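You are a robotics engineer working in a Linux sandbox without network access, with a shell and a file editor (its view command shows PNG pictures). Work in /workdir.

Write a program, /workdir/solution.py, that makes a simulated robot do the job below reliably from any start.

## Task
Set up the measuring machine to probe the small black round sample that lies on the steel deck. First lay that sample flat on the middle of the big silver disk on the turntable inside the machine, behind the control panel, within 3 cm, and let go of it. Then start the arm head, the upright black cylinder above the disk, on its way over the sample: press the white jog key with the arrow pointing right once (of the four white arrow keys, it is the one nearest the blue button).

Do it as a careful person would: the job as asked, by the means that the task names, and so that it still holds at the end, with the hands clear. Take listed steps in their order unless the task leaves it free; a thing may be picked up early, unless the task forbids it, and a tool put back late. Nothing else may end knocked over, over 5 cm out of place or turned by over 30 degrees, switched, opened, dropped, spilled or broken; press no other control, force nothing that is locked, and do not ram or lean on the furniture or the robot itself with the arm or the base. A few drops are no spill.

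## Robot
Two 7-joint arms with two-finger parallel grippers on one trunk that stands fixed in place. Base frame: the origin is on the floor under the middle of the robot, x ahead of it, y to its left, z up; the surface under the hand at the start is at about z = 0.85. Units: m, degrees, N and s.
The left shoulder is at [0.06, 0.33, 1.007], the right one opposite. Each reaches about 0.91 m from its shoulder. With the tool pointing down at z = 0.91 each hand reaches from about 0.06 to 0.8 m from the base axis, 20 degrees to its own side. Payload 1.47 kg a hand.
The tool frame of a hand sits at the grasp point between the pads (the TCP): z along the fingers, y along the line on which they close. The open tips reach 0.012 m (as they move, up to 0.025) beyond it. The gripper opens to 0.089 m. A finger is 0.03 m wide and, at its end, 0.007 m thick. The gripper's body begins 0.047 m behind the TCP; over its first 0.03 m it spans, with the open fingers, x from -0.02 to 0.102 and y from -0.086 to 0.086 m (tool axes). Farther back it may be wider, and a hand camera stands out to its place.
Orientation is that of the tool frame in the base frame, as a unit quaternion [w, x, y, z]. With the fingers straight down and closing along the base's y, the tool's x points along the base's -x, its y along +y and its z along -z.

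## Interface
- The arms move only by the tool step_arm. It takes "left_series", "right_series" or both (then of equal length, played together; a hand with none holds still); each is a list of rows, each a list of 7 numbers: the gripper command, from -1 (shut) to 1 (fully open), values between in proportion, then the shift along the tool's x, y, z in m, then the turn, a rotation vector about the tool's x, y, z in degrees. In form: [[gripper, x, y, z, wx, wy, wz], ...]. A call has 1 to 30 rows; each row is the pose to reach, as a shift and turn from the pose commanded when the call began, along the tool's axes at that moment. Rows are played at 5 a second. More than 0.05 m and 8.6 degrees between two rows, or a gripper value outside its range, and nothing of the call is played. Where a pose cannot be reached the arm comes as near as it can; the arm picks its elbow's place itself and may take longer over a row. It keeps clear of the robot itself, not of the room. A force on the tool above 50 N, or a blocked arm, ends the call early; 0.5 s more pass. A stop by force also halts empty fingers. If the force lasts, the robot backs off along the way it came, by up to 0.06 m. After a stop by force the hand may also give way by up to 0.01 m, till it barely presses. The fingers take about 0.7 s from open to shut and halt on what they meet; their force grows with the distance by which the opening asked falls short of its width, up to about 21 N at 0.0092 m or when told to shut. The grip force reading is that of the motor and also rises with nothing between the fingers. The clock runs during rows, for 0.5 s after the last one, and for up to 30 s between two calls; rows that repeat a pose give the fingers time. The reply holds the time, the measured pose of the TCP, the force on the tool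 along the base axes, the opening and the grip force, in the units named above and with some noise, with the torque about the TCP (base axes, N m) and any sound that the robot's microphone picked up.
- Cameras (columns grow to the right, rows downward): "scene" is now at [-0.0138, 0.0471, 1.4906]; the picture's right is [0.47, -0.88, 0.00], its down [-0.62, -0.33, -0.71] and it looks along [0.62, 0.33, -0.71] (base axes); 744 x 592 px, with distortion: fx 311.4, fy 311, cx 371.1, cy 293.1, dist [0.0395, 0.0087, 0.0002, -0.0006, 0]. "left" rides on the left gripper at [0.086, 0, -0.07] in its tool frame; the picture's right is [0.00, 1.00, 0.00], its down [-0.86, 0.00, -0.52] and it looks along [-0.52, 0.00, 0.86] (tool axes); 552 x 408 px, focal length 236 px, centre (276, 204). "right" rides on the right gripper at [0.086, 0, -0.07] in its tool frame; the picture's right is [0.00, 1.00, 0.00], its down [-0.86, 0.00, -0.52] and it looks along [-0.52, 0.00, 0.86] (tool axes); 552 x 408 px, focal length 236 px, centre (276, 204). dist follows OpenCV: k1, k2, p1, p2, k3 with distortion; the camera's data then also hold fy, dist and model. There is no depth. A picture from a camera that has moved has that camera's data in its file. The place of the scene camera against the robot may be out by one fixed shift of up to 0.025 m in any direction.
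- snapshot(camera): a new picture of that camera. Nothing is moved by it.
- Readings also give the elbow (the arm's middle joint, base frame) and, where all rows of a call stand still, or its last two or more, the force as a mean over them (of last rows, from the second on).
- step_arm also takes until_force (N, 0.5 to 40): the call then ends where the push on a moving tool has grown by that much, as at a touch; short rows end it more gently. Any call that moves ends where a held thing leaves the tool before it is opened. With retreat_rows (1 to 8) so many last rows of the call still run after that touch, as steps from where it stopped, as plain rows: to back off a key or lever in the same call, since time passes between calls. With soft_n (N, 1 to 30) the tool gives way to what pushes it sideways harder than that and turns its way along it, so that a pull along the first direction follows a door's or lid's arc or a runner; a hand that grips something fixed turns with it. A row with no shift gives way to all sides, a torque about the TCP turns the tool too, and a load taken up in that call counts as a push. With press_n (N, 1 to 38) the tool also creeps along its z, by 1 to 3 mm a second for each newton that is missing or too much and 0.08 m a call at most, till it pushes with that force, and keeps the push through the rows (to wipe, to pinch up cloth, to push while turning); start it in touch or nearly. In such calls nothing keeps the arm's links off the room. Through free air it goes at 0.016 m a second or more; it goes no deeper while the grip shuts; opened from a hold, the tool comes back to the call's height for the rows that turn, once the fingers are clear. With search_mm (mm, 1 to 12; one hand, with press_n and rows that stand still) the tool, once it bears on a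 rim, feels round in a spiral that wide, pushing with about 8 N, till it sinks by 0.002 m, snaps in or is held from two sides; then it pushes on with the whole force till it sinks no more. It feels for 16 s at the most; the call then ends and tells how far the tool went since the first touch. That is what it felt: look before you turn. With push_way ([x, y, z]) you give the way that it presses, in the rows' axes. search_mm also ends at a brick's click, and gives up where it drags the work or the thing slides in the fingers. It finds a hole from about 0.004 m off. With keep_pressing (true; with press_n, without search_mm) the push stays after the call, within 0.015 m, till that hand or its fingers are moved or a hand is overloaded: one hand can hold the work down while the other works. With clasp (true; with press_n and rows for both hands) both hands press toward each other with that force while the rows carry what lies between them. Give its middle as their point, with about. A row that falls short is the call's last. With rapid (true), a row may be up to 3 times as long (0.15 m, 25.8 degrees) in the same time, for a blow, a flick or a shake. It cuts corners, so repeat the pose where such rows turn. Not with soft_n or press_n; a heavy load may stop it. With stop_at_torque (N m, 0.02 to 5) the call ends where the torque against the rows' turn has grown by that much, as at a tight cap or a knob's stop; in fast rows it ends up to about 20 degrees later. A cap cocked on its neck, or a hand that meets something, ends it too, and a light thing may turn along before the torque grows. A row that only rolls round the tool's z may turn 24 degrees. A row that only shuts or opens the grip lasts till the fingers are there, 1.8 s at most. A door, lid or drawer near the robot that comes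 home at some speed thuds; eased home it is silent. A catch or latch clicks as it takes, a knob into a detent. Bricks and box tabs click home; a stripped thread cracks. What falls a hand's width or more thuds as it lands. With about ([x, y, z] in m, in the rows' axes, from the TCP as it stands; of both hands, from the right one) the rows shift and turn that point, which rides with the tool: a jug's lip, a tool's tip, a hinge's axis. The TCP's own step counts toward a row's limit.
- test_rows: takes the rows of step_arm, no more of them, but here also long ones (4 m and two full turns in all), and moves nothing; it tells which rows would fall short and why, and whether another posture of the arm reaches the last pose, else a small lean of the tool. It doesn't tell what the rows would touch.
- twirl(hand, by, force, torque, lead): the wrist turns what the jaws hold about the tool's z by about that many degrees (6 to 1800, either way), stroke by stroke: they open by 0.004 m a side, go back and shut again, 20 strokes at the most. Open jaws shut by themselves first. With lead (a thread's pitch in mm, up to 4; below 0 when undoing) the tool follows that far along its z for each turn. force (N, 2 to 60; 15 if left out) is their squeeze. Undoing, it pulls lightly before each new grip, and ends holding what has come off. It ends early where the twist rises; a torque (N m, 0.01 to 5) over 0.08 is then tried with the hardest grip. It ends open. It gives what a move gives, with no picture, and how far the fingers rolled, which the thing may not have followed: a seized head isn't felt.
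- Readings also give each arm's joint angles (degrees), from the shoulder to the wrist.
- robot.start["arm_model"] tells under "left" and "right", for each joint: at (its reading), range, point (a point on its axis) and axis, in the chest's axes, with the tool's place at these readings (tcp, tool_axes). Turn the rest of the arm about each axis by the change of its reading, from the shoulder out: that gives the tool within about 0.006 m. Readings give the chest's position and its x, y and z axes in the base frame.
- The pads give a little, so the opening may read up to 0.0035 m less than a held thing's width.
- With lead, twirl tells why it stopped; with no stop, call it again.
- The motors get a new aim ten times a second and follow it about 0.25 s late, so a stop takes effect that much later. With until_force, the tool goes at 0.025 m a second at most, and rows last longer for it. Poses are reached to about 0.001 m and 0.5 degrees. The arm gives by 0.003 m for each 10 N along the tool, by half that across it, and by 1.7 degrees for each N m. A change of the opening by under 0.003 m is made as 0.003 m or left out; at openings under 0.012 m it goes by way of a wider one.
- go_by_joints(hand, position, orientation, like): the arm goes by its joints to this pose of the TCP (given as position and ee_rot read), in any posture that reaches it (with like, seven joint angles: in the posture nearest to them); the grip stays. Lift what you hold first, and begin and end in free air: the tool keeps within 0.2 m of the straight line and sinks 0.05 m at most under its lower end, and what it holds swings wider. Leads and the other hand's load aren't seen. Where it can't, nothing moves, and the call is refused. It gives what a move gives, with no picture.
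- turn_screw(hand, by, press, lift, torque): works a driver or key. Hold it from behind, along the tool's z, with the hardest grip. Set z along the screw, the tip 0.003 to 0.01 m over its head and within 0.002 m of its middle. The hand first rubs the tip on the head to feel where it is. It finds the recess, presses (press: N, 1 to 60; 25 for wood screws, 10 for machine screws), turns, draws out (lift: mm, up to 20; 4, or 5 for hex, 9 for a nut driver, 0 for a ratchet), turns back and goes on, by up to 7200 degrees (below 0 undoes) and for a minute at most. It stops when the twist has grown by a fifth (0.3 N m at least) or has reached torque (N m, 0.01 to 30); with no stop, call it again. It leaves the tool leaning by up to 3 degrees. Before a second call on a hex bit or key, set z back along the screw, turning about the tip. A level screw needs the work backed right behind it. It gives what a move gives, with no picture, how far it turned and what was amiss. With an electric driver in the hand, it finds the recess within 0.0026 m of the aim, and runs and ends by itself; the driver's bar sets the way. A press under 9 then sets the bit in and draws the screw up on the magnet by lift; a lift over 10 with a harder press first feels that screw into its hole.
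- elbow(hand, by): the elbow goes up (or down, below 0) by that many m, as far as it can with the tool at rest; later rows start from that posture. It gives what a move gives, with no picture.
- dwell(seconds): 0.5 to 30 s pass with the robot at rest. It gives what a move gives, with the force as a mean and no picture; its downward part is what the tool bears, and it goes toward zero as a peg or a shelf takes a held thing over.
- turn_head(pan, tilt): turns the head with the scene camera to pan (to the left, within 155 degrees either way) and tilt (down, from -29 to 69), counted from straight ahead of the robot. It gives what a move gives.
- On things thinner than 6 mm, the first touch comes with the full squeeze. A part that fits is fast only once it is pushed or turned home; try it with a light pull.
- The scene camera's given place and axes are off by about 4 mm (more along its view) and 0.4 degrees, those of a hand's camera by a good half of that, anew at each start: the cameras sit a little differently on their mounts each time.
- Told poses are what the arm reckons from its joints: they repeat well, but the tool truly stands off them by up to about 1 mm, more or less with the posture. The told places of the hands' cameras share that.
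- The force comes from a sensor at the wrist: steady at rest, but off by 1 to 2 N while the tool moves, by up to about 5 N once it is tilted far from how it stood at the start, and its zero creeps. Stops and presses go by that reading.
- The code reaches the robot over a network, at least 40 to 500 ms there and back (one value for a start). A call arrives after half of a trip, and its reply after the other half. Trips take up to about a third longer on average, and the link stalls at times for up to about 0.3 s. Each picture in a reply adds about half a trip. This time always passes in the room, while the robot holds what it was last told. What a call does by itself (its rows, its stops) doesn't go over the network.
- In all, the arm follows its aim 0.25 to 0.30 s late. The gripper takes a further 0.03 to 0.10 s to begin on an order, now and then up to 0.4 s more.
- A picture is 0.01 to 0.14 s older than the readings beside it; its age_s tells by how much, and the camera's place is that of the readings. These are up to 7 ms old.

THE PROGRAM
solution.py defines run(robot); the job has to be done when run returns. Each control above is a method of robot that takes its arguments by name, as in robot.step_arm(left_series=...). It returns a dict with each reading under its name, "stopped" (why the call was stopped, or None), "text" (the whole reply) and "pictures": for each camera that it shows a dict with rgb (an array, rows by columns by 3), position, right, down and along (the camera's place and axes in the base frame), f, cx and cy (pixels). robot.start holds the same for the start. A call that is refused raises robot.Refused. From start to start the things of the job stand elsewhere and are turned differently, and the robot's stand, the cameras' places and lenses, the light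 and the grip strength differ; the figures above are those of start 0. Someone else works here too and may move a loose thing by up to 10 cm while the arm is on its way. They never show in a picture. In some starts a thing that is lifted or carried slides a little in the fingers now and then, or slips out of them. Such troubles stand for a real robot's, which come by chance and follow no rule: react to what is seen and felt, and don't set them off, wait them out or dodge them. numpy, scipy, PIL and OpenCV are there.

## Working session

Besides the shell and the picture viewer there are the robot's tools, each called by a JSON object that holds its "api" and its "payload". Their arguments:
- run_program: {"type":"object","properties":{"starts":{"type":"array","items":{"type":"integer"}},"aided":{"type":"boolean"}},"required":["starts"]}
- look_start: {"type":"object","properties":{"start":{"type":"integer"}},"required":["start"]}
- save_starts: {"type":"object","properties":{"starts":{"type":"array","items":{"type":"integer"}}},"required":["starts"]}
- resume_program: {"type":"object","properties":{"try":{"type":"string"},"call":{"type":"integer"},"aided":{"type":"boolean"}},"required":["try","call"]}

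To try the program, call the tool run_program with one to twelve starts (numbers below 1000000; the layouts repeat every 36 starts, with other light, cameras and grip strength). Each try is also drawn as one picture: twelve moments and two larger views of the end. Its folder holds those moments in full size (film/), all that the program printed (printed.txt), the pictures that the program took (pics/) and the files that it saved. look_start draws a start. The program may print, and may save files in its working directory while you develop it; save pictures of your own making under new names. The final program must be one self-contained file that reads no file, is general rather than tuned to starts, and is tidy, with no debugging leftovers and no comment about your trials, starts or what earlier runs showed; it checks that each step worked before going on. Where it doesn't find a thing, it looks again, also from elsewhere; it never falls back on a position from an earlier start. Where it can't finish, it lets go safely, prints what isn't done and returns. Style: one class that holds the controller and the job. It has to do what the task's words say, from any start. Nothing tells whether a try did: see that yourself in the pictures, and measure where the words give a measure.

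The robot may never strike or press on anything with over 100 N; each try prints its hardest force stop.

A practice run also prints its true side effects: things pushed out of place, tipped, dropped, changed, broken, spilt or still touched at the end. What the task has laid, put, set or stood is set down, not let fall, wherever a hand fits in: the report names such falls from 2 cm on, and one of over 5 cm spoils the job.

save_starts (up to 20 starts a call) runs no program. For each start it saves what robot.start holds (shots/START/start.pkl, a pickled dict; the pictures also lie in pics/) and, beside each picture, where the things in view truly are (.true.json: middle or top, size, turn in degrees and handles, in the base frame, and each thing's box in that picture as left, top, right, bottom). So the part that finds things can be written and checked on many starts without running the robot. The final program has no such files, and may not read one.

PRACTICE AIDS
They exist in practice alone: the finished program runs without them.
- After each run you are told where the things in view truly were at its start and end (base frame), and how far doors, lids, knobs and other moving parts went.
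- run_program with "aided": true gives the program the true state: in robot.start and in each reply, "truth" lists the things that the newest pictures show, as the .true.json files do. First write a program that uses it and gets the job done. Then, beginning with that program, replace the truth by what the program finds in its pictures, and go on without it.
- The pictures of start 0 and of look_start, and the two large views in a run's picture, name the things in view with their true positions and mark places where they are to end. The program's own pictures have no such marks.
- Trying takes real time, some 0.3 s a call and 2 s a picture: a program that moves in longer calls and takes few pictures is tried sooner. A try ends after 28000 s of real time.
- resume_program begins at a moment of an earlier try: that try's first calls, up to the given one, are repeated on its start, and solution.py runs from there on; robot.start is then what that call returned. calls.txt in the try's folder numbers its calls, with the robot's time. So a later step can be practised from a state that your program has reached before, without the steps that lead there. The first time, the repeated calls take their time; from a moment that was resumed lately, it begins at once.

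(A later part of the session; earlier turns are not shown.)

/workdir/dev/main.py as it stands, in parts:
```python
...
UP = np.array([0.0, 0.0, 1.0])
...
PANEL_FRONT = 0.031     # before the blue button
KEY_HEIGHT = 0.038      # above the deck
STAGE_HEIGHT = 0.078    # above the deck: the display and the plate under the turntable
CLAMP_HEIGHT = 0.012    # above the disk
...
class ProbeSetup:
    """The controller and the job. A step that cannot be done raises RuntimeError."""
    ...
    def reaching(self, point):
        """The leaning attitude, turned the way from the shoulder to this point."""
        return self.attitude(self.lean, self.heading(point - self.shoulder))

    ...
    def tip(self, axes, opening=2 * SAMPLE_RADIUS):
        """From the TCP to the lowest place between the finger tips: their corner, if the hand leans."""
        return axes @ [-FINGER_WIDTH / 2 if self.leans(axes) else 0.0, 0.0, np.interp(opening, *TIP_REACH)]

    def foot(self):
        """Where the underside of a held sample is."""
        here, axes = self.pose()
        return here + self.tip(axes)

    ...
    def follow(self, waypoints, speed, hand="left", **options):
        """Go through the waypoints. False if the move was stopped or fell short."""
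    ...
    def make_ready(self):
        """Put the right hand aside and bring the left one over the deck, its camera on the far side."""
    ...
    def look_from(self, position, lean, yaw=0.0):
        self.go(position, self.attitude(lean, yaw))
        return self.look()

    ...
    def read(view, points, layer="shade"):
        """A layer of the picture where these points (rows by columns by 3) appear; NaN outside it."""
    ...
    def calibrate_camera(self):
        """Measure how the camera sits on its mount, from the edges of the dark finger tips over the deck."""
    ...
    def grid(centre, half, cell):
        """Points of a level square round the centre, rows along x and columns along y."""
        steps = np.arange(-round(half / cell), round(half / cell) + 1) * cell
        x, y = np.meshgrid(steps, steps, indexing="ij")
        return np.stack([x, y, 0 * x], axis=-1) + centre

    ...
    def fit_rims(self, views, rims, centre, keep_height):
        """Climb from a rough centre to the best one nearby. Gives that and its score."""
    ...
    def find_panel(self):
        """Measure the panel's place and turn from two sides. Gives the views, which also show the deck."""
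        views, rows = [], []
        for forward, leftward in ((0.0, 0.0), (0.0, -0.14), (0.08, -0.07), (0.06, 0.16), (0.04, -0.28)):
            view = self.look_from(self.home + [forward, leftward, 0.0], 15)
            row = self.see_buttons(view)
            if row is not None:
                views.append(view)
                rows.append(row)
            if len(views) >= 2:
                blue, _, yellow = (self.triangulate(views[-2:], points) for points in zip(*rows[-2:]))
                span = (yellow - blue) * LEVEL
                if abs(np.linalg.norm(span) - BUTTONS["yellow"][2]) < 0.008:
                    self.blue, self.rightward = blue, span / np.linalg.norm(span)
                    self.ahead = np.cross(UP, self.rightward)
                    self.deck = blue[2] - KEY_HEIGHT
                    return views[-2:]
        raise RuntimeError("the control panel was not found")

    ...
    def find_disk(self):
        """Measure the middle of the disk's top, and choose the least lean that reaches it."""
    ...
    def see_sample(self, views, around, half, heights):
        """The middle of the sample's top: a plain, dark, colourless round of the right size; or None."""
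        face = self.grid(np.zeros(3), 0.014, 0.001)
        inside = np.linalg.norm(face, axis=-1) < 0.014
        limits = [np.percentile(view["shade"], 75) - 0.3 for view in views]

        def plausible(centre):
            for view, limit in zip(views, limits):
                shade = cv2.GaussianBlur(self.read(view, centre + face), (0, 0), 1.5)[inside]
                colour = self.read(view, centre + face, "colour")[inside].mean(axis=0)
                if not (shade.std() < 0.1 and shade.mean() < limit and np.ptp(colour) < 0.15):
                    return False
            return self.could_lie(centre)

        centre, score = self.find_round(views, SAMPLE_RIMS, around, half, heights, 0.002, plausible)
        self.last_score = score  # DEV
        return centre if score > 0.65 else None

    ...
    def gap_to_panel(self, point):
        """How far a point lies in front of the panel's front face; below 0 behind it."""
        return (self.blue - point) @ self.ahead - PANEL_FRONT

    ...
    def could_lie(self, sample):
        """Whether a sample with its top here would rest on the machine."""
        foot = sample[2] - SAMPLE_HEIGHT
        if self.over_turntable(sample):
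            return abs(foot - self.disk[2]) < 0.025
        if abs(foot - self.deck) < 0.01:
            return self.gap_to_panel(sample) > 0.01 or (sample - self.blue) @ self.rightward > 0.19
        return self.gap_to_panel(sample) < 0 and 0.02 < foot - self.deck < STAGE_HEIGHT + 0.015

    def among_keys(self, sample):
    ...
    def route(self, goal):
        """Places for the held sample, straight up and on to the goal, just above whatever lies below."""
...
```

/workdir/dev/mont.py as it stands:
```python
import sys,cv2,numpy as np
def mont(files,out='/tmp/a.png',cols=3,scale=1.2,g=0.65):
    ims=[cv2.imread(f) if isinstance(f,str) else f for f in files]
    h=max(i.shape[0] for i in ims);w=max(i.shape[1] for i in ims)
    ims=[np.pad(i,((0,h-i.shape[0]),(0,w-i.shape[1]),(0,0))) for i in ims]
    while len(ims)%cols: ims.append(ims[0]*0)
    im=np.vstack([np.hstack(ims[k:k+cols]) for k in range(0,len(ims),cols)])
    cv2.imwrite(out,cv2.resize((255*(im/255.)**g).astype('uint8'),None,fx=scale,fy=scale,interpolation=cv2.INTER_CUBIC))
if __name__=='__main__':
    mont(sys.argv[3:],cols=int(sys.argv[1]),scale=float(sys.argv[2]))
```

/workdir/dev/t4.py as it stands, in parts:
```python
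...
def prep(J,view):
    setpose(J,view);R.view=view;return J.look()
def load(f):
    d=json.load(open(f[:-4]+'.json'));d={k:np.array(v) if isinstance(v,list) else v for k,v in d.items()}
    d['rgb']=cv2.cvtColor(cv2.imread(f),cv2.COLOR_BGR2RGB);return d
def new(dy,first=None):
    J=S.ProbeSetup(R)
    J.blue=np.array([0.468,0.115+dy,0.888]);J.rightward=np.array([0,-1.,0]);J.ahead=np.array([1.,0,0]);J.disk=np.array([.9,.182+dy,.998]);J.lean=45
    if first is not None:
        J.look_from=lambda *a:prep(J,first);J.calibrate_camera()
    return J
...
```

View /tmp/a.png

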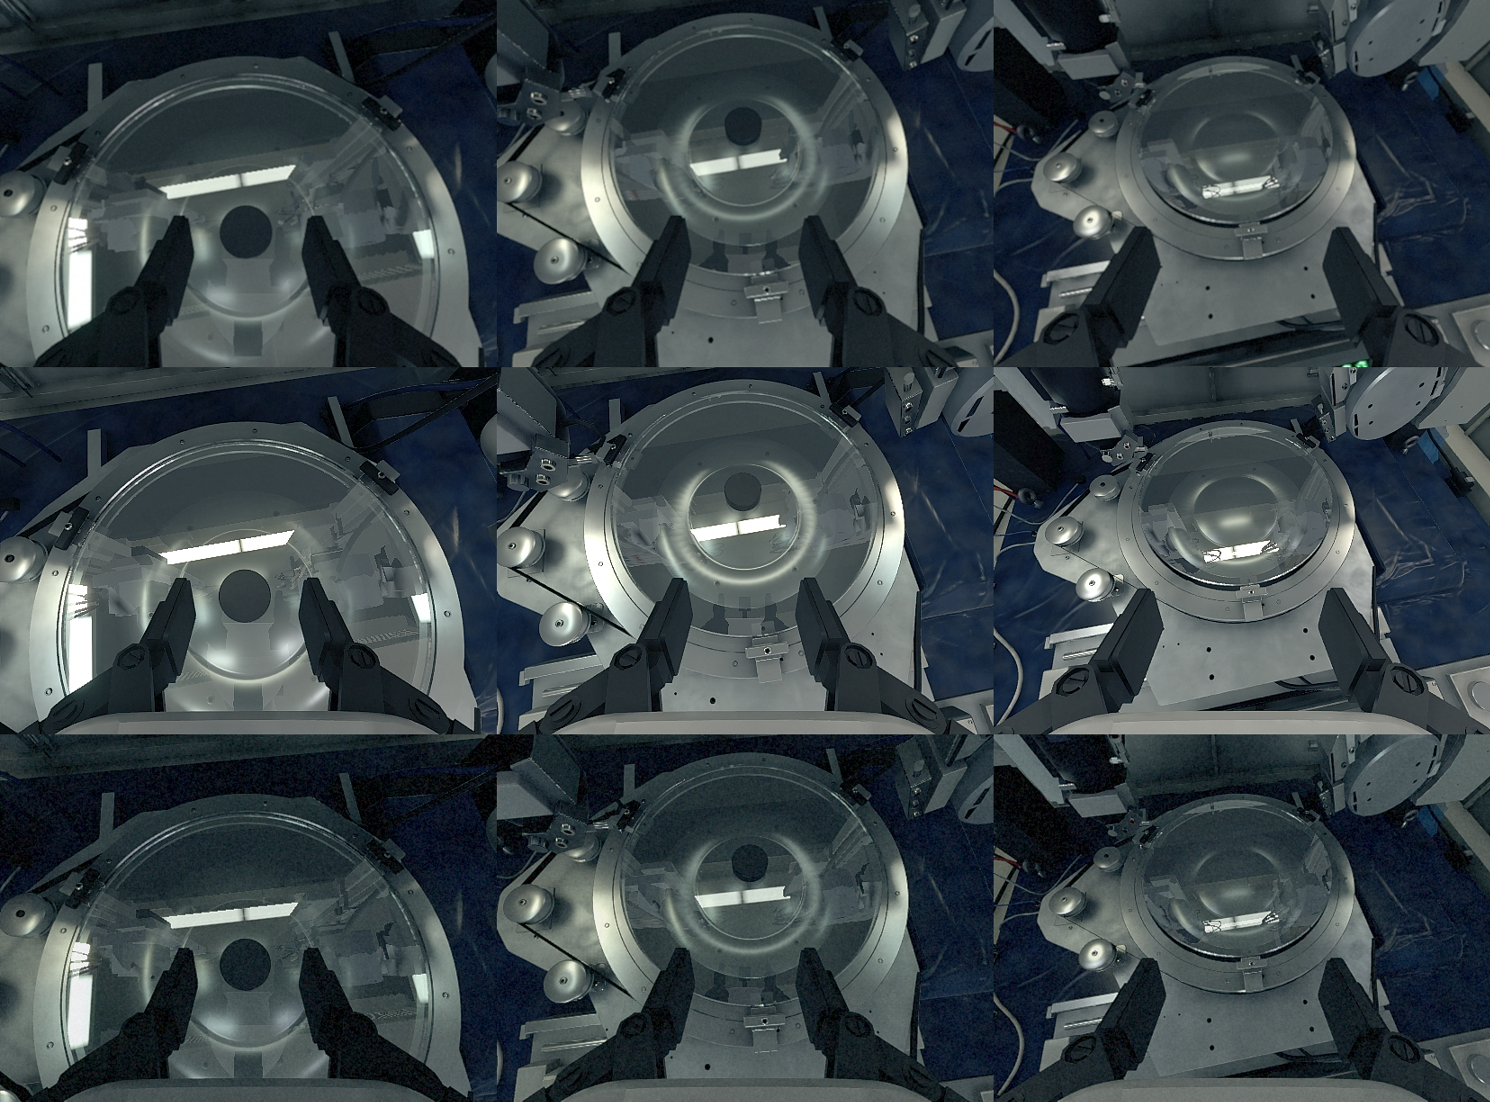

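```bash
cd /workdir; python3 - <<'E'
s=open('dev/main.py').read()
def rep(a,b):
    global s
    assert s.count(a)==1,a
    s=s.replace(a,b)
rep('''                colour = self.read(view, centre + face, "colour")[inside].mean(axis=0)
                if not (shade.std() < 0.1 and shade.mean() < limit and np.ptp(colour) < 0.15):
''','''                red, _, blue = self.read(view, centre + face, "colour")[inside].mean(axis=0)
                if not (shade.std() < 0.1 and shade.mean() < limit and red < blue + 0.06):
''')
rep("a plain, dark, colourless round of the right size","a plain, dark grey round of the right size")
rep('''        return self.gap_to_panel(sample) < 0 and 0.02 < foot - self.deck < STAGE_HEIGHT + 0.015
''','''        return (self.gap_to_panel(self.disk) < self.gap_to_panel(sample) < 0
                and 0.02 < foot - self.deck < STAGE_HEIGHT + 0.015)
''')
rep('''                    self.blue, self.rightward = blue, span / np.linalg.norm(span)
                    self.ahead = np.cross(UP, self.rightward)
                    self.deck = blue[2] - KEY_HEIGHT
''','''                    self.blue, self.rightward = blue + BUTTON_HEIGHT / 2 * UP, span / np.linalg.norm(span)
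                    self.ahead = np.cross(UP, self.rightward)
                    self.deck = self.blue[2] - KEY_HEIGHT
''')
rep('''KEY_HEIGHT = 0.038      # above the deck
''','''BUTTON_HEIGHT = 0.009   # above the panel
KEY_HEIGHT = 0.038      # above the deck
''')
open('dev/main.py','w').write(s)
E
cp dev/main.py solution.py; python3 dev/t4.py | head -21
```

```text
mount [-0.9  0.3  5.4] 0.93
[array([0.4671, 0.1151, 0.8821]), array([0.4667, 0.0152, 0.8822]), array([ 0.4667, -0.035 ,  0.883 ])]
disk (array([0.901, 0.182, 0.996]), np.float32(0.6415319))
o0 o1 [0.4109 0.0656 0.862 ] 0.86 [0.409, 0.065, 0.857] 0.9
d0 d1 None 0.32 [0.409, 0.065, 0.857] 0.9
k0 k1 None 0.28 [0.901, 0.182, 1.005] 0.9
p1 p2 [0.901  0.1827 1.009 ] 1.0 [0.901, 0.182, 1.005] 0.9
mount [0.  1.2 0. ] 0.95
[array([0.4695, 0.1142, 0.8834]), array([0.4696, 0.0138, 0.8822]), array([ 0.4698, -0.037 ,  0.8825])]
disk (array([0.9025, 0.18  , 1.    ]), np.float32(0.65667486))
o0 o1 [0.4182 0.1453 0.863 ] 0.95 [0.415, 0.146, 0.857] 1.0
d0 d1 None 0.43 [0.415, 0.146, 0.857] 0.9
k0 k1 None 0.3 [0.9, 0.183, 1.005] 1.2
p1 p2 [0.9019 0.1817 1.013 ] 0.99 [0.9, 0.183, 1.005] 0.8
mount [ 2.7  0.3 -0.9] 0.97
[array([0.4677, 0.1645, 0.8837]), array([0.4674, 0.0648, 0.8837]), array([0.4673, 0.0147, 0.8834])]
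disk (array([0.902, 0.231, 0.997]), np.float32(0.6837094))
o0 o1 [0.349 0.212 0.861] 1.0 [0.349, 0.212, 0.857] 1.0
d0 d1 None 0.39 [0.349, 0.212, 0.857] 1.0
k0 k1 None 0.31 [0.901, 0.233, 1.005] 1.2
p1 p2 [0.9017 0.2323 1.009 ] 1.0 [0.901, 0.233, 1.005] 0.9
```

{"api": "run_program", "payload": {"starts": [1,5,6]}}

```text
start 1: the program ran to its end; ended at 144 s after 107 calls; force stops 0; side effects: none; picture: runs/009_start1/film.png
truly, at the start (base frame, m): graphite sample middle [0.403, 0.141, 0.857], turned -94.0 degrees; middle of the circular disk top [0.9, 0.182, 0.998], turned -90.0 degrees; jog right key middle [0.472, 0.178, 0.885], slid to -0.0 (shut 0.0, open 0.002); scan key middle [0.468, -0.035, 0.885], slid to -0.0 (shut 0.0, open 0.002); measure key middle [0.468, 0.015, 0.885], slid to -0.0 (shut 0.0, open 0.002); zero key middle [0.468, 0.065, 0.885], slid to -0.0 (shut 0.0, open 0.002); emergency stop middle [0.547, -0.028, 0.905], slid to -0.0 (shut 0.0, open 0.006); home key middle [0.468, 0.115, 0.885], slid to -0.0 (shut 0.0, open 0.002); alumina sample middle [0.477, -0.189, 0.859], turned -90.0 degrees; steel sample middle [0.539, -0.158, 0.858], turned -90.0 degrees; jog down key middle [0.454, 0.214, 0.885], slid to -0.0 (shut 0.0, open 0.002); jog up key middle [0.493, 0.214, 0.885], slid to -0.0 (shut 0.0, open 0.002); spray bottle trigger middle [0.54, -0.353, 1.075], turned to -0.0 degrees (shut 0.0, open 20.0); jog left key middle [0.472, 0.25, 0.885], slid to -0.0 (shut 0.0, open 0.002); speed dial middle [0.487, 0.312, 0.89], turned to 60.0 degrees (shut 0.0, open 120.0); sample tray middle [0.508, -0.22, 0.854], turned -90.0 degrees
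truly, at the end (base frame, m): graphite sample middle [0.901, 0.181, 1.005], turned -122.0 degrees; middle of the circular disk top [0.9, 0.182, 0.998], turned -90.0 degrees; jog right key middle [0.472, 0.178, 0.885], slid to -0.0 (shut 0.0, open 0.002); jog down key middle [0.454, 0.214, 0.885], slid to -0.0 (shut 0.0, open 0.002); jog left key middle [0.472, 0.25, 0.885], slid to -0.0 (shut 0.0, open 0.002); jog up key middle [0.493, 0.214, 0.885], slid to -0.0 (shut 0.0, open 0.002); speed dial middle [0.487, 0.312, 0.89], turned to 60.0 degrees (shut 0.0, open 120.0); home key middle [0.468, 0.115, 0.885], slid to -0.0 (shut 0.0, open 0.002); zero key middle [0.468, 0.065, 0.885], slid to -0.0 (shut 0.0, open 0.002); spray bottle trigger middle [0.54, -0.353, 1.075], turned to -0.0 degrees (shut 0.0, open 20.0); axis dial middle [0.487, 0.408, 0.89], turned to 0.0 degrees (shut 0.0, open 120.0); measure key middle [0.468, 0.015, 0.885], slid to -0.0 (shut 0.0, open 0.002); mains switch middle [0.557, 0.405, 0.89], turned to 90.0 degrees (shut 0.0, open 90.0); scan key middle [0.468, -0.035, 0.885], slid to -0.0 (shut 0.0, open 0.002); emergency stop middle [0.547, -0.028, 0.905], slid to -0.0 (shut 0.0, open 0.006); front disk clamp middle [0.738, 0.189, 1.002], turned to 0.0 degrees (shut 0.0, open 90.0)
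truly, parts that move: jog right key slides from 0 (shut) to 2 (open) mm: -0 at the start, -0 to -0 on the way, -0 at the end; scan key slides from 0 (shut) to 2 (open) mm: -0 at the start, -0 to -0 on the way, -0 at the end; measure key slides from 0 (shut) to 2 (open) mm: -0 at the start, -0 to -0 on the way, -0 at the end; zero key slides from 0 (shut) to 2 (open) mm: -0 at the start, -0 to -0 on the way, -0 at the end; emergency stop slides from 0 (shut) to 6 (open) mm: -0 at the start, -0 to -0 on the way, -0 at the end; home key slides from 0 (shut) to 2 (open) mm: -0 at the start, -0 to -0 on the way, -0 at the end; jog down key slides from 0 (shut) to 2 (open) mm: -0 at the start, -0 to -0 on the way, -0 at the end; jog up key slides from 0 (shut) to 2 (open) mm: -0 at the start, -0 to -0 on the way, -0 at the end
mount [-4.2 -4.5  2.1] 0.91
[0.4678 0.1142 0.8874] [0.9023 0.1803 0.9954] 45 [0.4039 0.1397 0.8634] 0.86
hover [0.4029 0.1407 0.8634] 0.98 23.6
floor 0.8508 None 0.0
down None 0.32
search [0.3651 0.2058 0.8574] 0.9990363
hover [0.3626 0.2053 0.8574] 1.0 46.5
floor 0.8505 [0.3696 0.2058 0.8645] 0.73
leg [0.37  0.206 0.867] 0.0396 0.0396 54.3
leg [0.364 0.087 0.868] 0.0396 0.0396 55.7
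leg [ 0.356 -0.027  0.868] 0.0396 0.0396 57.2
down [ 0.3529 -0.0262  0.8634] 0.96
hover [ 0.3549 -0.0267  0.8634] 0.99 65.0
floor 0.8509 [ 0.3544 -0.0267  0.8649] 0.91
leg [ 0.354 -0.026  0.867] 0.0396 0.0396 72.7
leg [0.491 0.077 0.943] 0.0396 0.0 74.4
down None 0.0
search [0.3859 0.0396 0.8574] 0.99421865
hover [0.3834 0.0401 0.8574] 1.0 87.9
floor 0.8506 [0.3899 0.0406 0.8646] 0.71
leg [0.39  0.04  0.868] 0.0396 0.0396 96.2
leg [ 0.356 -0.026  0.867] 0.0396 0.0396 97.5
down [ 0.3532 -0.0264  0.8634] 0.97
hover [ 0.3547 -0.0269  0.8634] 0.99 105.4
floor 0.8508 [ 0.3547 -0.0269  0.8648] 0.9
leg [ 0.354 -0.027  0.866] 0.0396 0.0396 113.1
leg [0.829 0.194 1.014] 0.0396 0.0396 117.7
leg [0.902 0.18  1.014] 0.0396 0.0396 118.9
down [0.9025 0.1809 1.0094] 1.0
far [0.9033 0.1798 1.0094] 0.99
key [0.4723 0.1784 0.8874] click 1066

start 5: the program ran to its end; ended at 170 s after 112 calls; force stops 0; side effects: none; picture: runs/009_start5/film.png
truly, at the start (base frame, m): graphite sample middle [0.402, 0.148, 0.857], turned 44.0 degrees; middle of the circular disk top [0.9, 0.182, 0.998], turned -90.0 degrees; jog right key middle [0.472, 0.178, 0.885], slid to -0.0 (shut 0.0, open 0.002); emergency stop middle [0.547, -0.028, 0.905], slid to -0.0 (shut 0.0, open 0.006); scan key middle [0.468, -0.035, 0.885], slid to -0.0 (shut 0.0, open 0.002); measure key middle [0.468, 0.015, 0.885], slid to -0.0 (shut 0.0, open 0.002); spray bottle trigger middle [0.54, -0.353, 1.075], turned to -0.0 degrees (shut 0.0, open 20.0); zero key middle [0.468, 0.065, 0.885], slid to -0.0 (shut 0.0, open 0.002); alumina sample middle [0.477, -0.189, 0.859], turned -90.0 degrees; steel sample middle [0.539, -0.158, 0.858], turned -90.0 degrees; home key middle [0.468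, 0.115, 0.885], slid to -0.0 (shut 0.0, open 0.002); brass sample middle [0.539, -0.22, 0.859], turned -90.0 degrees; sample tray middle [0.508, -0.22, 0.854], turned -90.0 degrees; jog down key middle [0.454, 0.214, 0.885], slid to -0.0 (shut 0.0, open 0.002); jog left key middle [0.472, 0.25, 0.885], slid to -0.0 (shut 0.0, open 0.002); speed dial middle [0.487, 0.312, 0.89], turned to 60.0 degrees (shut 0.0, open 120.0)
truly, at the end (base frame, m): graphite sample middle [0.901, 0.181, 1.005], turned 90.0 degrees; middle of the circular disk top [0.9, 0.182, 0.998], turned -90.0 degrees; jog right key middle [0.472, 0.178, 0.885], slid to -0.0 (shut 0.0, open 0.002); jog down key middle [0.454, 0.214, 0.885], slid to -0.0 (shut 0.0, open 0.002); jog left key middle [0.472, 0.25, 0.885], slid to -0.0 (shut 0.0, open 0.002); jog up key middle [0.493, 0.214, 0.885], slid to -0.0 (shut 0.0, open 0.002); home key middle [0.468, 0.115, 0.885], slid to -0.0 (shut 0.0, open 0.002); speed dial middle [0.487, 0.312, 0.89], turned to 60.0 degrees (shut 0.0, open 120.0); zero key middle [0.468, 0.065, 0.885], slid to -0.0 (shut 0.0, open 0.002); spray bottle trigger middle [0.54, -0.353, 1.075], turned to -0.0 degrees (shut 0.0, open 20.0); axis dial middle [0.487, 0.408, 0.89], turned to 0.0 degrees (shut 0.0, open 120.0); measure key middle [0.468, 0.015, 0.885], slid to -0.0 (shut 0.0, open 0.002); mains switch middle [0.557, 0.405, 0.89], turned to 90.0 degrees (shut 0.0, open 90.0); scan key middle [0.468, -0.035, 0.885], slid to -0.0 (shut 0.0, open 0.002); emergency stop middle [0.547, -0.028, 0.905], slid to -0.0 (shut 0.0, open 0.006); front disk clamp middle [0.738, 0.189, 1.002], turned to 0.0 degrees (shut 0.0, open 90.0)
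truly, parts that move: jog right key slides from 0 (shut) to 2 (open) mm: -0 at the start, -0 to -0 on the way, -0 at the end; emergency stop slides from 0 (shut) to 6 (open) mm: -0 at the start, -0 to -0 on the way, -0 at the end; scan key slides from 0 (shut) to 2 (open) mm: -0 at the start, -0 to -0 on the way, -0 at the end; measure key slides from 0 (shut) to 2 (open) mm: -0 at the start, -0 to -0 on the way, -0 at the end; spray bottle trigger turns from 0 (shut) to 20 (open) degrees: -0 at the start, -0 to -0 on the way, -0 at the end; zero key slides from 0 (shut) to 2 (open) mm: -0 at the start, -0 to -0 on the way, -0 at the end; home key slides from 0 (shut) to 2 (open) mm: -0 at the start, -0 to -0 on the way, -0 at the end; jog down key slides from 0 (shut) to 2 (open) mm: -0 at the start, -0 to -0 on the way, -0 at the end
mount [-0.6  3.   4.2] 0.94
[0.4683 0.1145 0.8873] [0.9023 0.1809 0.9963] 45 [0.404  0.1466 0.8613] 0.91
hover [0.401  0.1476 0.8613] 1.0 21.8
floor 0.8506 None 0.58
leg [0.401 0.148 0.868] 0.0392 0.0392 30.0
leg [0.371 0.032 0.866] 0.0392 0.0 31.4
down [0.3759 0.0301 0.8633] 0.99
hover [0.3759 0.0291 0.8633] 1.0 36.5
floor 0.8508 [0.3759 0.0291 0.8648] 0.92
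leg [0.375 0.029 0.867] 0.0396 0.0396 44.0
leg [0.516 0.117 0.945] 0.0396 0.0 45.9
down None 0.0
search [0.4713 0.0902 0.8963] 0.98668826
hover [0.4673 0.0892 0.8963] 0.94 59.7
leg [0.406 0.027 0.886] 0.0396 0.0392 65.1
leg [ 0.358 -0.021  0.866] 0.0396 0.0392 66.3
down [ 0.3618 -0.0215  0.8633] 0.97
hover [ 0.3613 -0.0225  0.8633] 1.0 73.4
floor 0.8506 [ 0.3618 -0.0225  0.8646] 0.94
leg [ 0.362 -0.022  0.867] 0.0396 0.0396 80.9
leg [0.81  0.198 1.016] 0.0396 0.0384 85.3
down None 0.43
search [0.8228 0.1959 1.0063] 0.9915098
hover None 0.49 111.8
search [0.842  0.2485 1.0063] 0.9934651
hover [0.8385 0.2475 1.0063] 1.0 134.6
floor 0.9985 None 0.0
leg [0.839 0.248 1.013] 0.0392 0.0392 142.2
leg [0.902 0.181 1.015] 0.0392 0.0388 143.8
down [0.9017 0.1807 1.0103] 1.0
far [0.9023 0.1809 1.0103] 0.96
key [0.472  0.1779 0.8873] click 166

start 6: the program ran to its end; ended at 97 s after 75 calls; force stops 0; side effects: none; picture: runs/009_start6/film.png
truly, at the start (base frame, m): graphite sample middle [0.341, 0.102, 0.857], turned -133.0 degrees; middle of the circular disk top [0.9, 0.182, 0.998], turned -90.0 degrees; jog right key middle [0.472, 0.178, 0.885], slid to -0.0 (shut 0.0, open 0.002); scan key middle [0.468, -0.035, 0.885], slid to -0.0 (shut 0.0, open 0.002); measure key middle [0.468, 0.015, 0.885], slid to -0.0 (shut 0.0, open 0.002); emergency stop middle [0.547, -0.028, 0.905], slid to -0.0 (shut 0.0, open 0.006); zero key middle [0.468, 0.065, 0.885], slid to -0.0 (shut 0.0, open 0.002); home key middle [0.468, 0.115, 0.885], slid to -0.0 (shut 0.0, open 0.002); jog down key middle [0.454, 0.214, 0.885], slid to -0.0 (shut 0.0, open 0.002); jog left key middle [0.472, 0.25, 0.885], slid to -0.0 (shut 0.0, open 0.002); jog up key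 middle [0.493, 0.214, 0.885], slid to -0.0 (shut 0.0, open 0.002); alumina sample middle [0.477, -0.189, 0.859], turned -90.0 degrees; speed dial middle [0.487, 0.312, 0.89], turned to 60.0 degrees (shut 0.0, open 120.0); steel sample middle [0.539, -0.158, 0.858], turned -90.0 degrees; spray bottle trigger middle [0.54, -0.353, 1.075], turned to -0.0 degrees (shut 0.0, open 20.0); sample tray middle [0.508, -0.22, 0.854], turned -90.0 degrees
truly, at the end (base frame, m): graphite sample middle [0.902, 0.181, 1.005], turned -90.0 degrees; middle of the circular disk top [0.9, 0.182, 0.998], turned -90.0 degrees; jog right key middle [0.472, 0.178, 0.885], slid to -0.0 (shut 0.0, open 0.002); jog down key middle [0.454, 0.214, 0.885], slid to -0.0 (shut 0.0, open 0.002); jog left key middle [0.472, 0.25, 0.885], slid to -0.0 (shut 0.0, open 0.002); jog up key middle [0.493, 0.214, 0.885], slid to -0.0 (shut 0.0, open 0.002); speed dial middle [0.487, 0.312, 0.89], turned to 60.0 degrees (shut 0.0, open 120.0); home key middle [0.468, 0.115, 0.885], slid to -0.0 (shut 0.0, open 0.002); zero key middle [0.468, 0.065, 0.885], slid to -0.0 (shut 0.0, open 0.002); spray bottle trigger middle [0.54, -0.353, 1.075], turned to -0.0 degrees (shut 0.0, open 20.0); axis dial middle [0.487, 0.408, 0.89], turned to 0.0 degrees (shut 0.0, open 120.0); measure key middle [0.468, 0.015, 0.885], slid to -0.0 (shut 0.0, open 0.002); mains switch middle [0.557, 0.405, 0.89], turned to 90.0 degrees (shut 0.0, open 90.0); scan key middle [0.468, -0.035, 0.885], slid to -0.0 (shut 0.0, open 0.002); emergency stop middle [0.547, -0.028, 0.905], slid to -0.0 (shut 0.0, open 0.006); front disk clamp middle [0.738, 0.189, 1.002], turned to 0.0 degrees (shut 0.0, open 90.0)
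truly, parts that move: jog right key slides from 0 (shut) to 2 (open) mm: -0 at the start, -0 to -0 on the way, -0 at the end; scan key slides from 0 (shut) to 2 (open) mm: -0 at the start, -0 to -0 on the way, -0 at the end; measure key slides from 0 (shut) to 2 (open) mm: -0 at the start, -0 to -0 on the way, -0 at the end; emergency stop slides from 0 (shut) to 6 (open) mm: -0 at the start, -0 to -0 on the way, -0 at the end; zero key slides from 0 (shut) to 2 (open) mm: -0 at the start, -0 to -0 on the way, -0 at the end; home key slides from 0 (shut) to 2 (open) mm: -0 at the start, -0 to -0 on the way, -0 at the end; jog down key slides from 0 (shut) to 2 (open) mm: -0 at the start, -0 to -0 on the way, -0 at the end; jog left key slides from 0 (shut) to 2 (open) mm: -0 at the start, -0 to -0 on the way, -0 at the end
mount [0.3 1.8 1.8] 0.92
[0.4682 0.1149 0.886 ] [0.9027 0.1812 0.997 ] 45 [0.3411 0.1024 0.858 ] 1.0
hover [0.3381 0.1019 0.858 ] 1.0 21.4
floor 0.8504 None 0.0
down None 0.0
search [0.2891 0.1277 0.858 ] 0.9982647
hover [0.2866 0.1262 0.858 ] 1.0 41.5
floor 0.8505 [0.2931 0.1257 0.8645] 0.71
leg [0.293 0.125 0.866] 0.0396 0.0396 48.9
leg [0.339 0.015 0.867] 0.0396 0.0396 50.3
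leg [ 0.357 -0.025  0.866] 0.0396 0.0396 51.3
down [ 0.3532 -0.0248  0.862 ] 0.98
hover [ 0.3542 -0.0258  0.862 ] 0.99 59.0
floor 0.8507 [ 0.3537 -0.0258  0.8647] 0.9
leg [ 0.354 -0.026  0.866] 0.0392 0.0392 66.3
leg [0.83  0.196 1.015] 0.0392 0.0392 70.9
leg [0.902 0.18  1.016] 0.0392 0.0392 72.1
down [0.9032 0.1802 1.011 ] 1.0
far [0.9032 0.1807 1.011 ] 0.96
key [0.4721 0.1786 0.886 ] click 248
```

```bash
cd /workdir; ls runs/009_start1 runs/009_start1/film; sed -n 20,70p runs/009_start1/calls.txt | cut -c1-220; echo; grep -n -i "left the\|stopp" runs/009_start5/calls.txt | cut -c1-250
```

```text
runs/009_start1:
calls.txt
film
film.png
pics
printed.txt
solution.py

runs/009_start1/film:
00_0s.png
01_13s.png
02_25s.png
03_36s.png
04_46s.png
05_57s.png
06_76s.png
07_88s.png
08_100s.png
09_112s.png
10_127s.png
11_144s.png
20 28.7 s snapshot
21 29.6 s step_arm
22 31.0 s step_arm
23 32.7 s step_arm
24 33.9 s step_arm
25 34.0 s snapshot
26 36.1 s step_arm
27 37.5 s step_arm
28 39.5 s step_arm
29 39.6 s snapshot
30 41.2 s step_arm
31 41.2 s snapshot
32 43.6 s step_arm
33 45.5 s step_arm
34 46.5 s step_arm
35 46.6 s snapshot
36 47.6 s step_arm
37 50.5 s step_arm
38 50.6 s snapshot
39 51.7 s step_arm
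40 53.5 s step_arm
41 54.3 s step_arm
42 55.7 s step_arm
43 57.2 s step_arm
44 59.6 s step_arm
45 60.8 s step_arm
46 62.0 s step_arm
47 62.1 s snapshot
48 65.0 s step_arm
49 65.1 s snapshot
50 66.2 s step_arm
51 69.4 s step_arm
52 69.5 s snapshot
53 70.4 s step_arm
54 71.8 s step_arm
55 72.7 s step_arm
56 74.4 s step_arm
57 76.0 s step_arm
58 77.4 s step_arm
59 77.5 s snapshot
60 78.8 s step_arm
61 80.2 s step_arm
62 82.2 s step_arm
63 82.3 s snapshot
64 83.8 s step_arm
65 83.8 s snapshot
66 86.2 s step_arm
67 87.9 s step_arm
68 88.0 s snapshot
69 89.3 s step_arm
70 92.3 s step_arm
```

View /workdir/runs/009_start5/film.png

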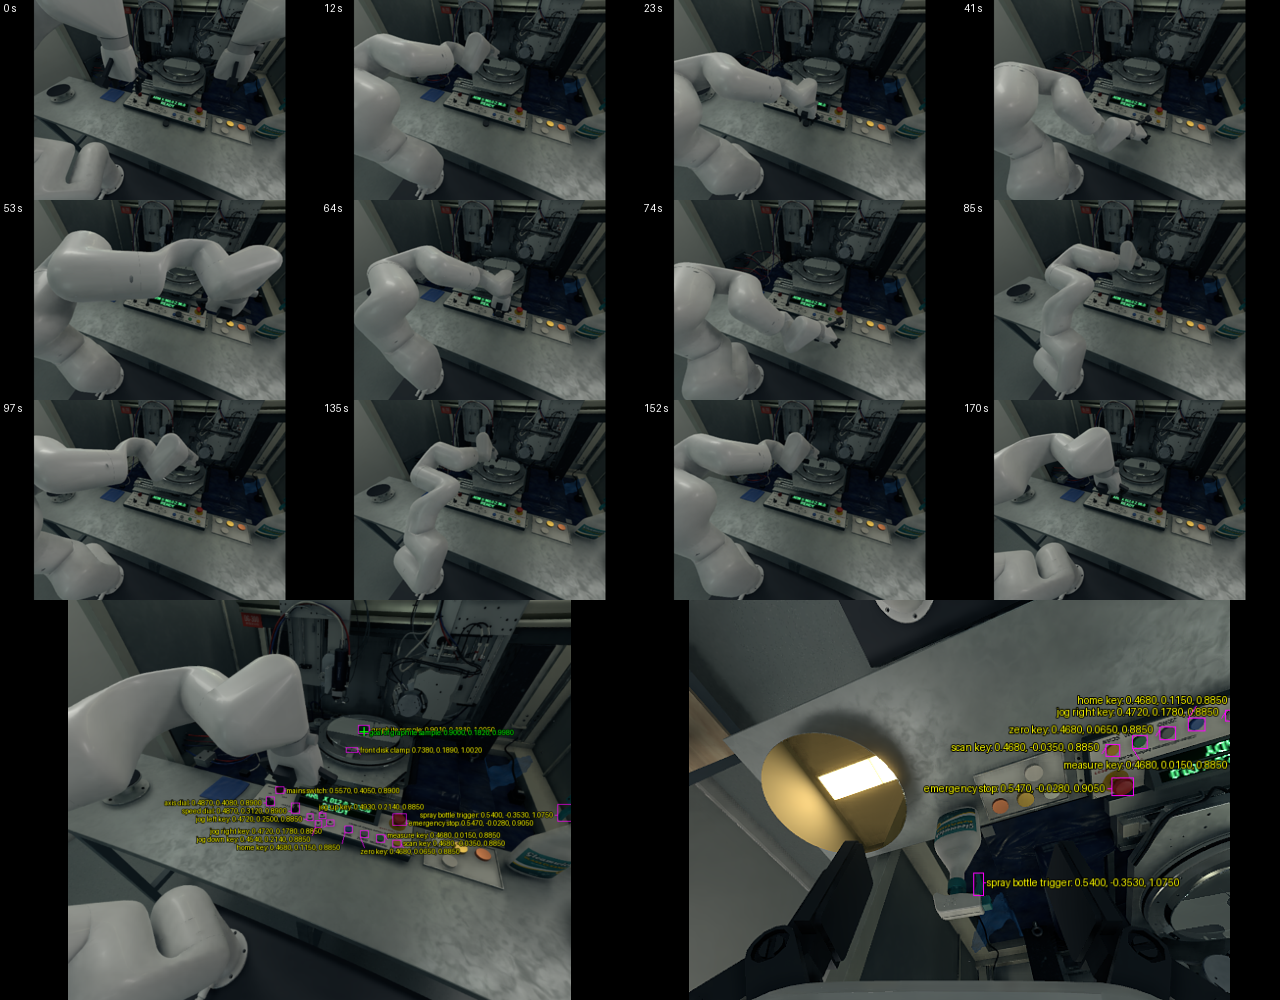

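```bash
cd /workdir; grep -n "4[3-6]\.[0-9] s" runs/009_start5/calls.txt; cat > dev/r2.py <<'E'
def run(robot):
    np.set_printoptions(precision=4, suppress=True)
    J=ProbeSetup(robot);J.opening['left']=0.0;J.disk=np.array([0.9023,0.1803,0.9954]);J.lean=45
    J.blue=np.array([0.4678,0.1142,0.8874]);J.rightward=np.array([0,-1.,0]);J.ahead=np.array([1.,0,0]);J.deck=0.8494
    P=J.route(J.disk)[1:16]
    P=[p+min(0.04,0.015*(k+1))*UP for k,p in enumerate(P)]
    J.follow([(p-J.tip(J.reaching(p)),J.reaching(p)) for p in P],0.245)
    print(J.foot(),J.state['left_finger_gap'],J.state['time_s'],J.state['stopped'],J.state.get('heard'))
E
cat dev/main.py dev/r2.py > solution.py
```

```text
34:34 43.2 s step_arm
35:35 44.0 s step_arm
36:36 45.9 s step_arm
94:94 143.8 s step_arm
95:95 145.9 s step_arm
```

{"api": "resume_program", "payload": {"try": "009_start1", "call": 55}}

```text
start 1: the program ran to its end; ended at 74 s after 1 calls; force stops 0; side effects: sample graphite was dropped, not set down; graphite sample was let fall 8 cm into its place; picture: runs/010_start1/film.png
truly, at the start (base frame, m): graphite sample middle [0.403, 0.141, 0.857], turned -94.0 degrees; middle of the circular disk top [0.9, 0.182, 0.998], turned -90.0 degrees; jog right key middle [0.472, 0.178, 0.885], slid to -0.0 (shut 0.0, open 0.002); scan key middle [0.468, -0.035, 0.885], slid to -0.0 (shut 0.0, open 0.002); measure key middle [0.468, 0.015, 0.885], slid to -0.0 (shut 0.0, open 0.002); zero key middle [0.468, 0.065, 0.885], slid to -0.0 (shut 0.0, open 0.002); emergency stop middle [0.547, -0.028, 0.905], slid to -0.0 (shut 0.0, open 0.006); home key middle [0.468, 0.115, 0.885], slid to -0.0 (shut 0.0, open 0.002); alumina sample middle [0.477, -0.189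, 0.859], turned -90.0 degrees; steel sample middle [0.539, -0.158, 0.858], turned -90.0 degrees; jog down key middle [0.454, 0.214, 0.885], slid to -0.0 (shut 0.0, open 0.002); jog up key middle [0.493, 0.214, 0.885], slid to -0.0 (shut 0.0, open 0.002); spray bottle trigger middle [0.54, -0.353, 1.075], turned to -0.0 degrees (shut 0.0, open 20.0); jog left key middle [0.472, 0.25, 0.885], slid to -0.0 (shut 0.0, open 0.002); speed dial middle [0.487, 0.312, 0.89], turned to 60.0 degrees (shut 0.0, open 120.0); sample tray middle [0.508, -0.22, 0.854], turned -90.0 degrees
truly, at the end (base frame, m): graphite sample middle [0.376, -0.002, 0.859], turned 52.0 degrees; middle of the circular disk top [0.9, 0.182, 0.998], turned -90.0 degrees; jog right key middle [0.472, 0.178, 0.885], slid to -0.0 (shut 0.0, open 0.002); zero key middle [0.468, 0.065, 0.885], slid to -0.0 (shut 0.0, open 0.002); home key middle [0.468, 0.115, 0.885], slid to -0.0 (shut 0.0, open 0.002); measure key middle [0.468, 0.015, 0.885], slid to -0.0 (shut 0.0, open 0.002); emergency stop middle [0.547, -0.028, 0.905], slid to -0.0 (shut 0.0, open 0.006); scan key middle [0.468, -0.035, 0.885], slid to -0.0 (shut 0.0, open 0.002); jog up key middle [0.493, 0.214, 0.885], slid to -0.0 (shut 0.0, open 0.002); jog down key middle [0.454, 0.214, 0.885], slid to -0.0 (shut 0.0, open 0.002); jog left key middle [0.472, 0.25, 0.885], slid to -0.0 (shut 0.0, open 0.002); speed dial middle [0.487, 0.312, 0.89], turned to 60.0 degrees (shut 0.0, open 120.0); steel sample middle [0.539, -0.158, 0.858], turned -90.0 degrees; front disk clamp middle [0.738, 0.189, 1.002], turned to 0.0 degrees (shut 0.0, open 90.0); alumina sample middle [0.477, -0.189, 0.859], turned -90.0 degrees; spray bottle trigger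 middle [0.54, -0.353, 1.075], turned to -0.0 degrees (shut 0.0, open 20.0)
truly, parts that move: jog right key slides from 0 (shut) to 2 (open) mm: -0 at the start, -0 to -0 on the way, -0 at the end; scan key slides from 0 (shut) to 2 (open) mm: -0 at the start, -0 to -0 on the way, -0 at the end; measure key slides from 0 (shut) to 2 (open) mm: -0 at the start, -0 to -0 on the way, -0 at the end; zero key slides from 0 (shut) to 2 (open) mm: -0 at the start, -0 to -0 on the way, -0 at the end; emergency stop slides from 0 (shut) to 6 (open) mm: -0 at the start, -0 to -0 on the way, -0 at the end; home key slides from 0 (shut) to 2 (open) mm: -0 at the start, -0 to -0 on the way, -0 at the end; jog down key slides from 0 (shut) to 2 (open) mm: -0 at the start, -0 to -0 on the way, -0 at the end; jog up key slides from 0 (shut) to 2 (open) mm: -0 at the start, -0 to -0 on the way, -0 at the end
[0.4797 0.07   0.9754] 0.0 74.4 stopped in row 6 (left hand): the held thing left the tool; the commanded pose is now the measured one None
```

```bash
cd /workdir; cp dev/main.py solution.py; ls runs/009_start5/pics | grep png | tr '\n' ' '; grep snapshot runs/009_start5/calls.txt | tr '\n' ';'
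```

```text
000_left.png 000_right.png 000_scene.png 005_left.png 007_left.png 009_left.png 012_left.png 014_left.png 020_left.png 024_left.png 032_left.png 035_left.png 039_left.png 047_left.png 052_left.png 054_left.png 059_left.png 070_left.png 072_left.png 076_left.png 086_left.png 090_left.png 092_left.png 097_left.png 100_left.png 102_left.png 107_left.png 110_left.png 119_left.png 122_left.png 125_left.png 132_left.png 4 7.1 s snapshot;6 8.1 s snapshot;8 9.6 s snapshot;10 12.5 s snapshot;12 14.3 s snapshot;17 21.9 s snapshot;20 26.7 s snapshot;27 34.0 s snapshot;29 36.5 s snapshot;32 41.0 s snapshot;39 48.8 s snapshot;43 53.5 s snapshot;45 55.0 s snapshot;49 59.8 s snapshot;58 70.7 s snapshot;60 73.5 s snapshot;63 77.9 s snapshot;71 90.1 s snapshot;74 93.4 s snapshot;76 95.1 s snapshot;79 111.9 s snapshot;82 115.3 s snapshot;84 117.0 s snapshot;87 134.6 s snapshot;90 138.9 s snapshot;98 148.7 s snapshot;100 152.2 s snapshot;103 157.0 s snapshot;109 165.8 s snapshot;
```

```bash
cd /workdir/runs/009_start5/pics; python3 /workdir/dev/mont.py 3 0.9 054_left.png 059_left.png 070_left.png 086_left.png 090_left.png 092_left.png 097_left.png 107_left.png 110_left.png
```

```text
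(no output)
```

View /tmp/a.png

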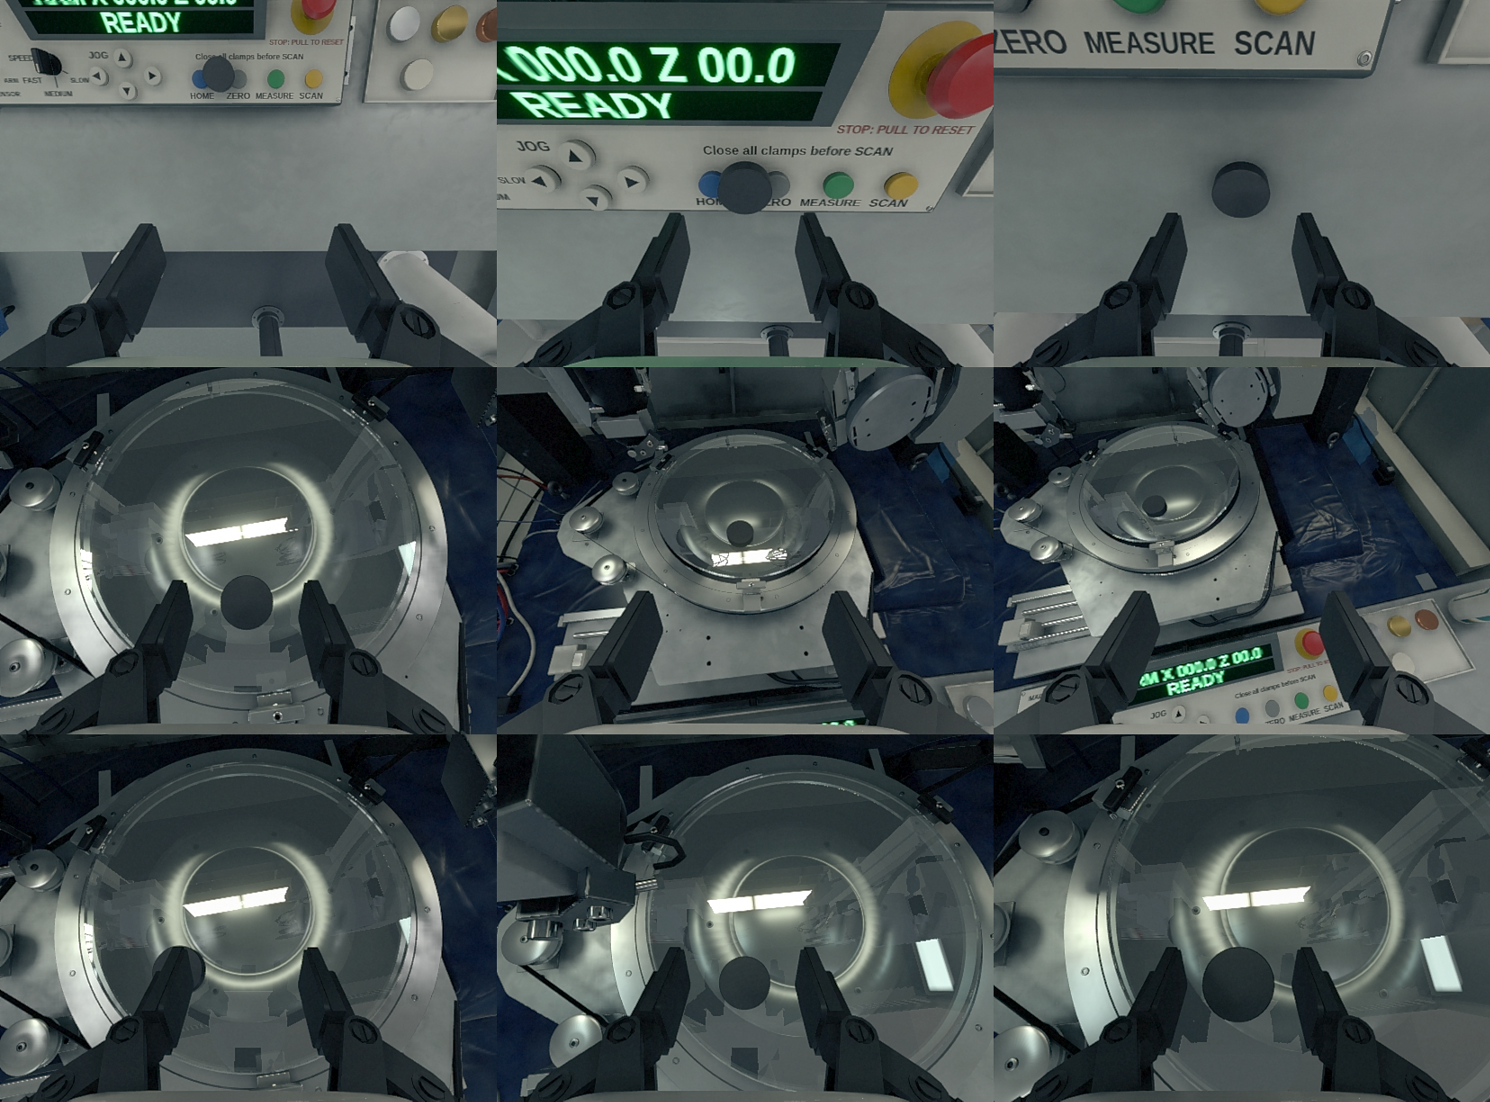

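```bash
cd /workdir; cat > dev/r3.py <<'E'
import pickle
def run(robot):
    np.set_printoptions(precision=4, suppress=True)
    J=ProbeSetup(robot);J.make_ready();J.calibrate_camera();J.find_panel();J.find_disk();V=[]
    for p,l in [((.50,.10,1.05),30),((.50,.20,1.05),30),((.58,.10,1.05),25),((.58,.20,1.05),25),((.62,.15,1.08),5),((.55,.30,1.08),25)]:
        V.append(J.look_from(np.array(p),l))
    pickle.dump(V,open('V.pkl','wb'))
E
cat dev/main.py dev/r3.py > solution.py
cat > /tmp/d.py <<'E'
import sys;sys.path.insert(0,'/workdir/dev')
from t4 import *
J=new(0);J.mount_error=np.array([-.6,3,4.2])/1000
face=J.grid(np.zeros(3),0.014,0.001);inside=np.linalg.norm(face,axis=-1)<0.014
for n,c in (('086',[.8228,.1959,1.012]),('110',[.8385,.2475,1.012]),('024',[.401,.1476,.864])):
    v=prep(J,load(f'/workdir/runs/009_start5/pics/{n}_left.png'));c,sc=J.fit_rims([v],S.SAMPLE_RIMS,np.array(c),True)
    sh=cv2.GaussianBlur(J.read(v,c+face),(0,0),1.5)[inside];X=face[inside]+[0,0,1];r=sh-X@np.linalg.lstsq(X,sh,rcond=None)[0]
    print(n,c,sc,sh.std(),r.std(),np.percentile(v['shade'],75)-sh.mean())
E
python3 /tmp/d.py
```

```text
086 [0.8183 0.1959 1.012 ] 0.99952453 0.10423963 0.02557372867512002 0.9604292
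110 [0.839  0.2475 1.012 ] 0.96558976 0.12998681 0.05135406656400105 0.99014974
024 [0.4045 0.1476 0.864 ] 0.6427784 0.052835636 0.033854776723423706 1.1885738
```

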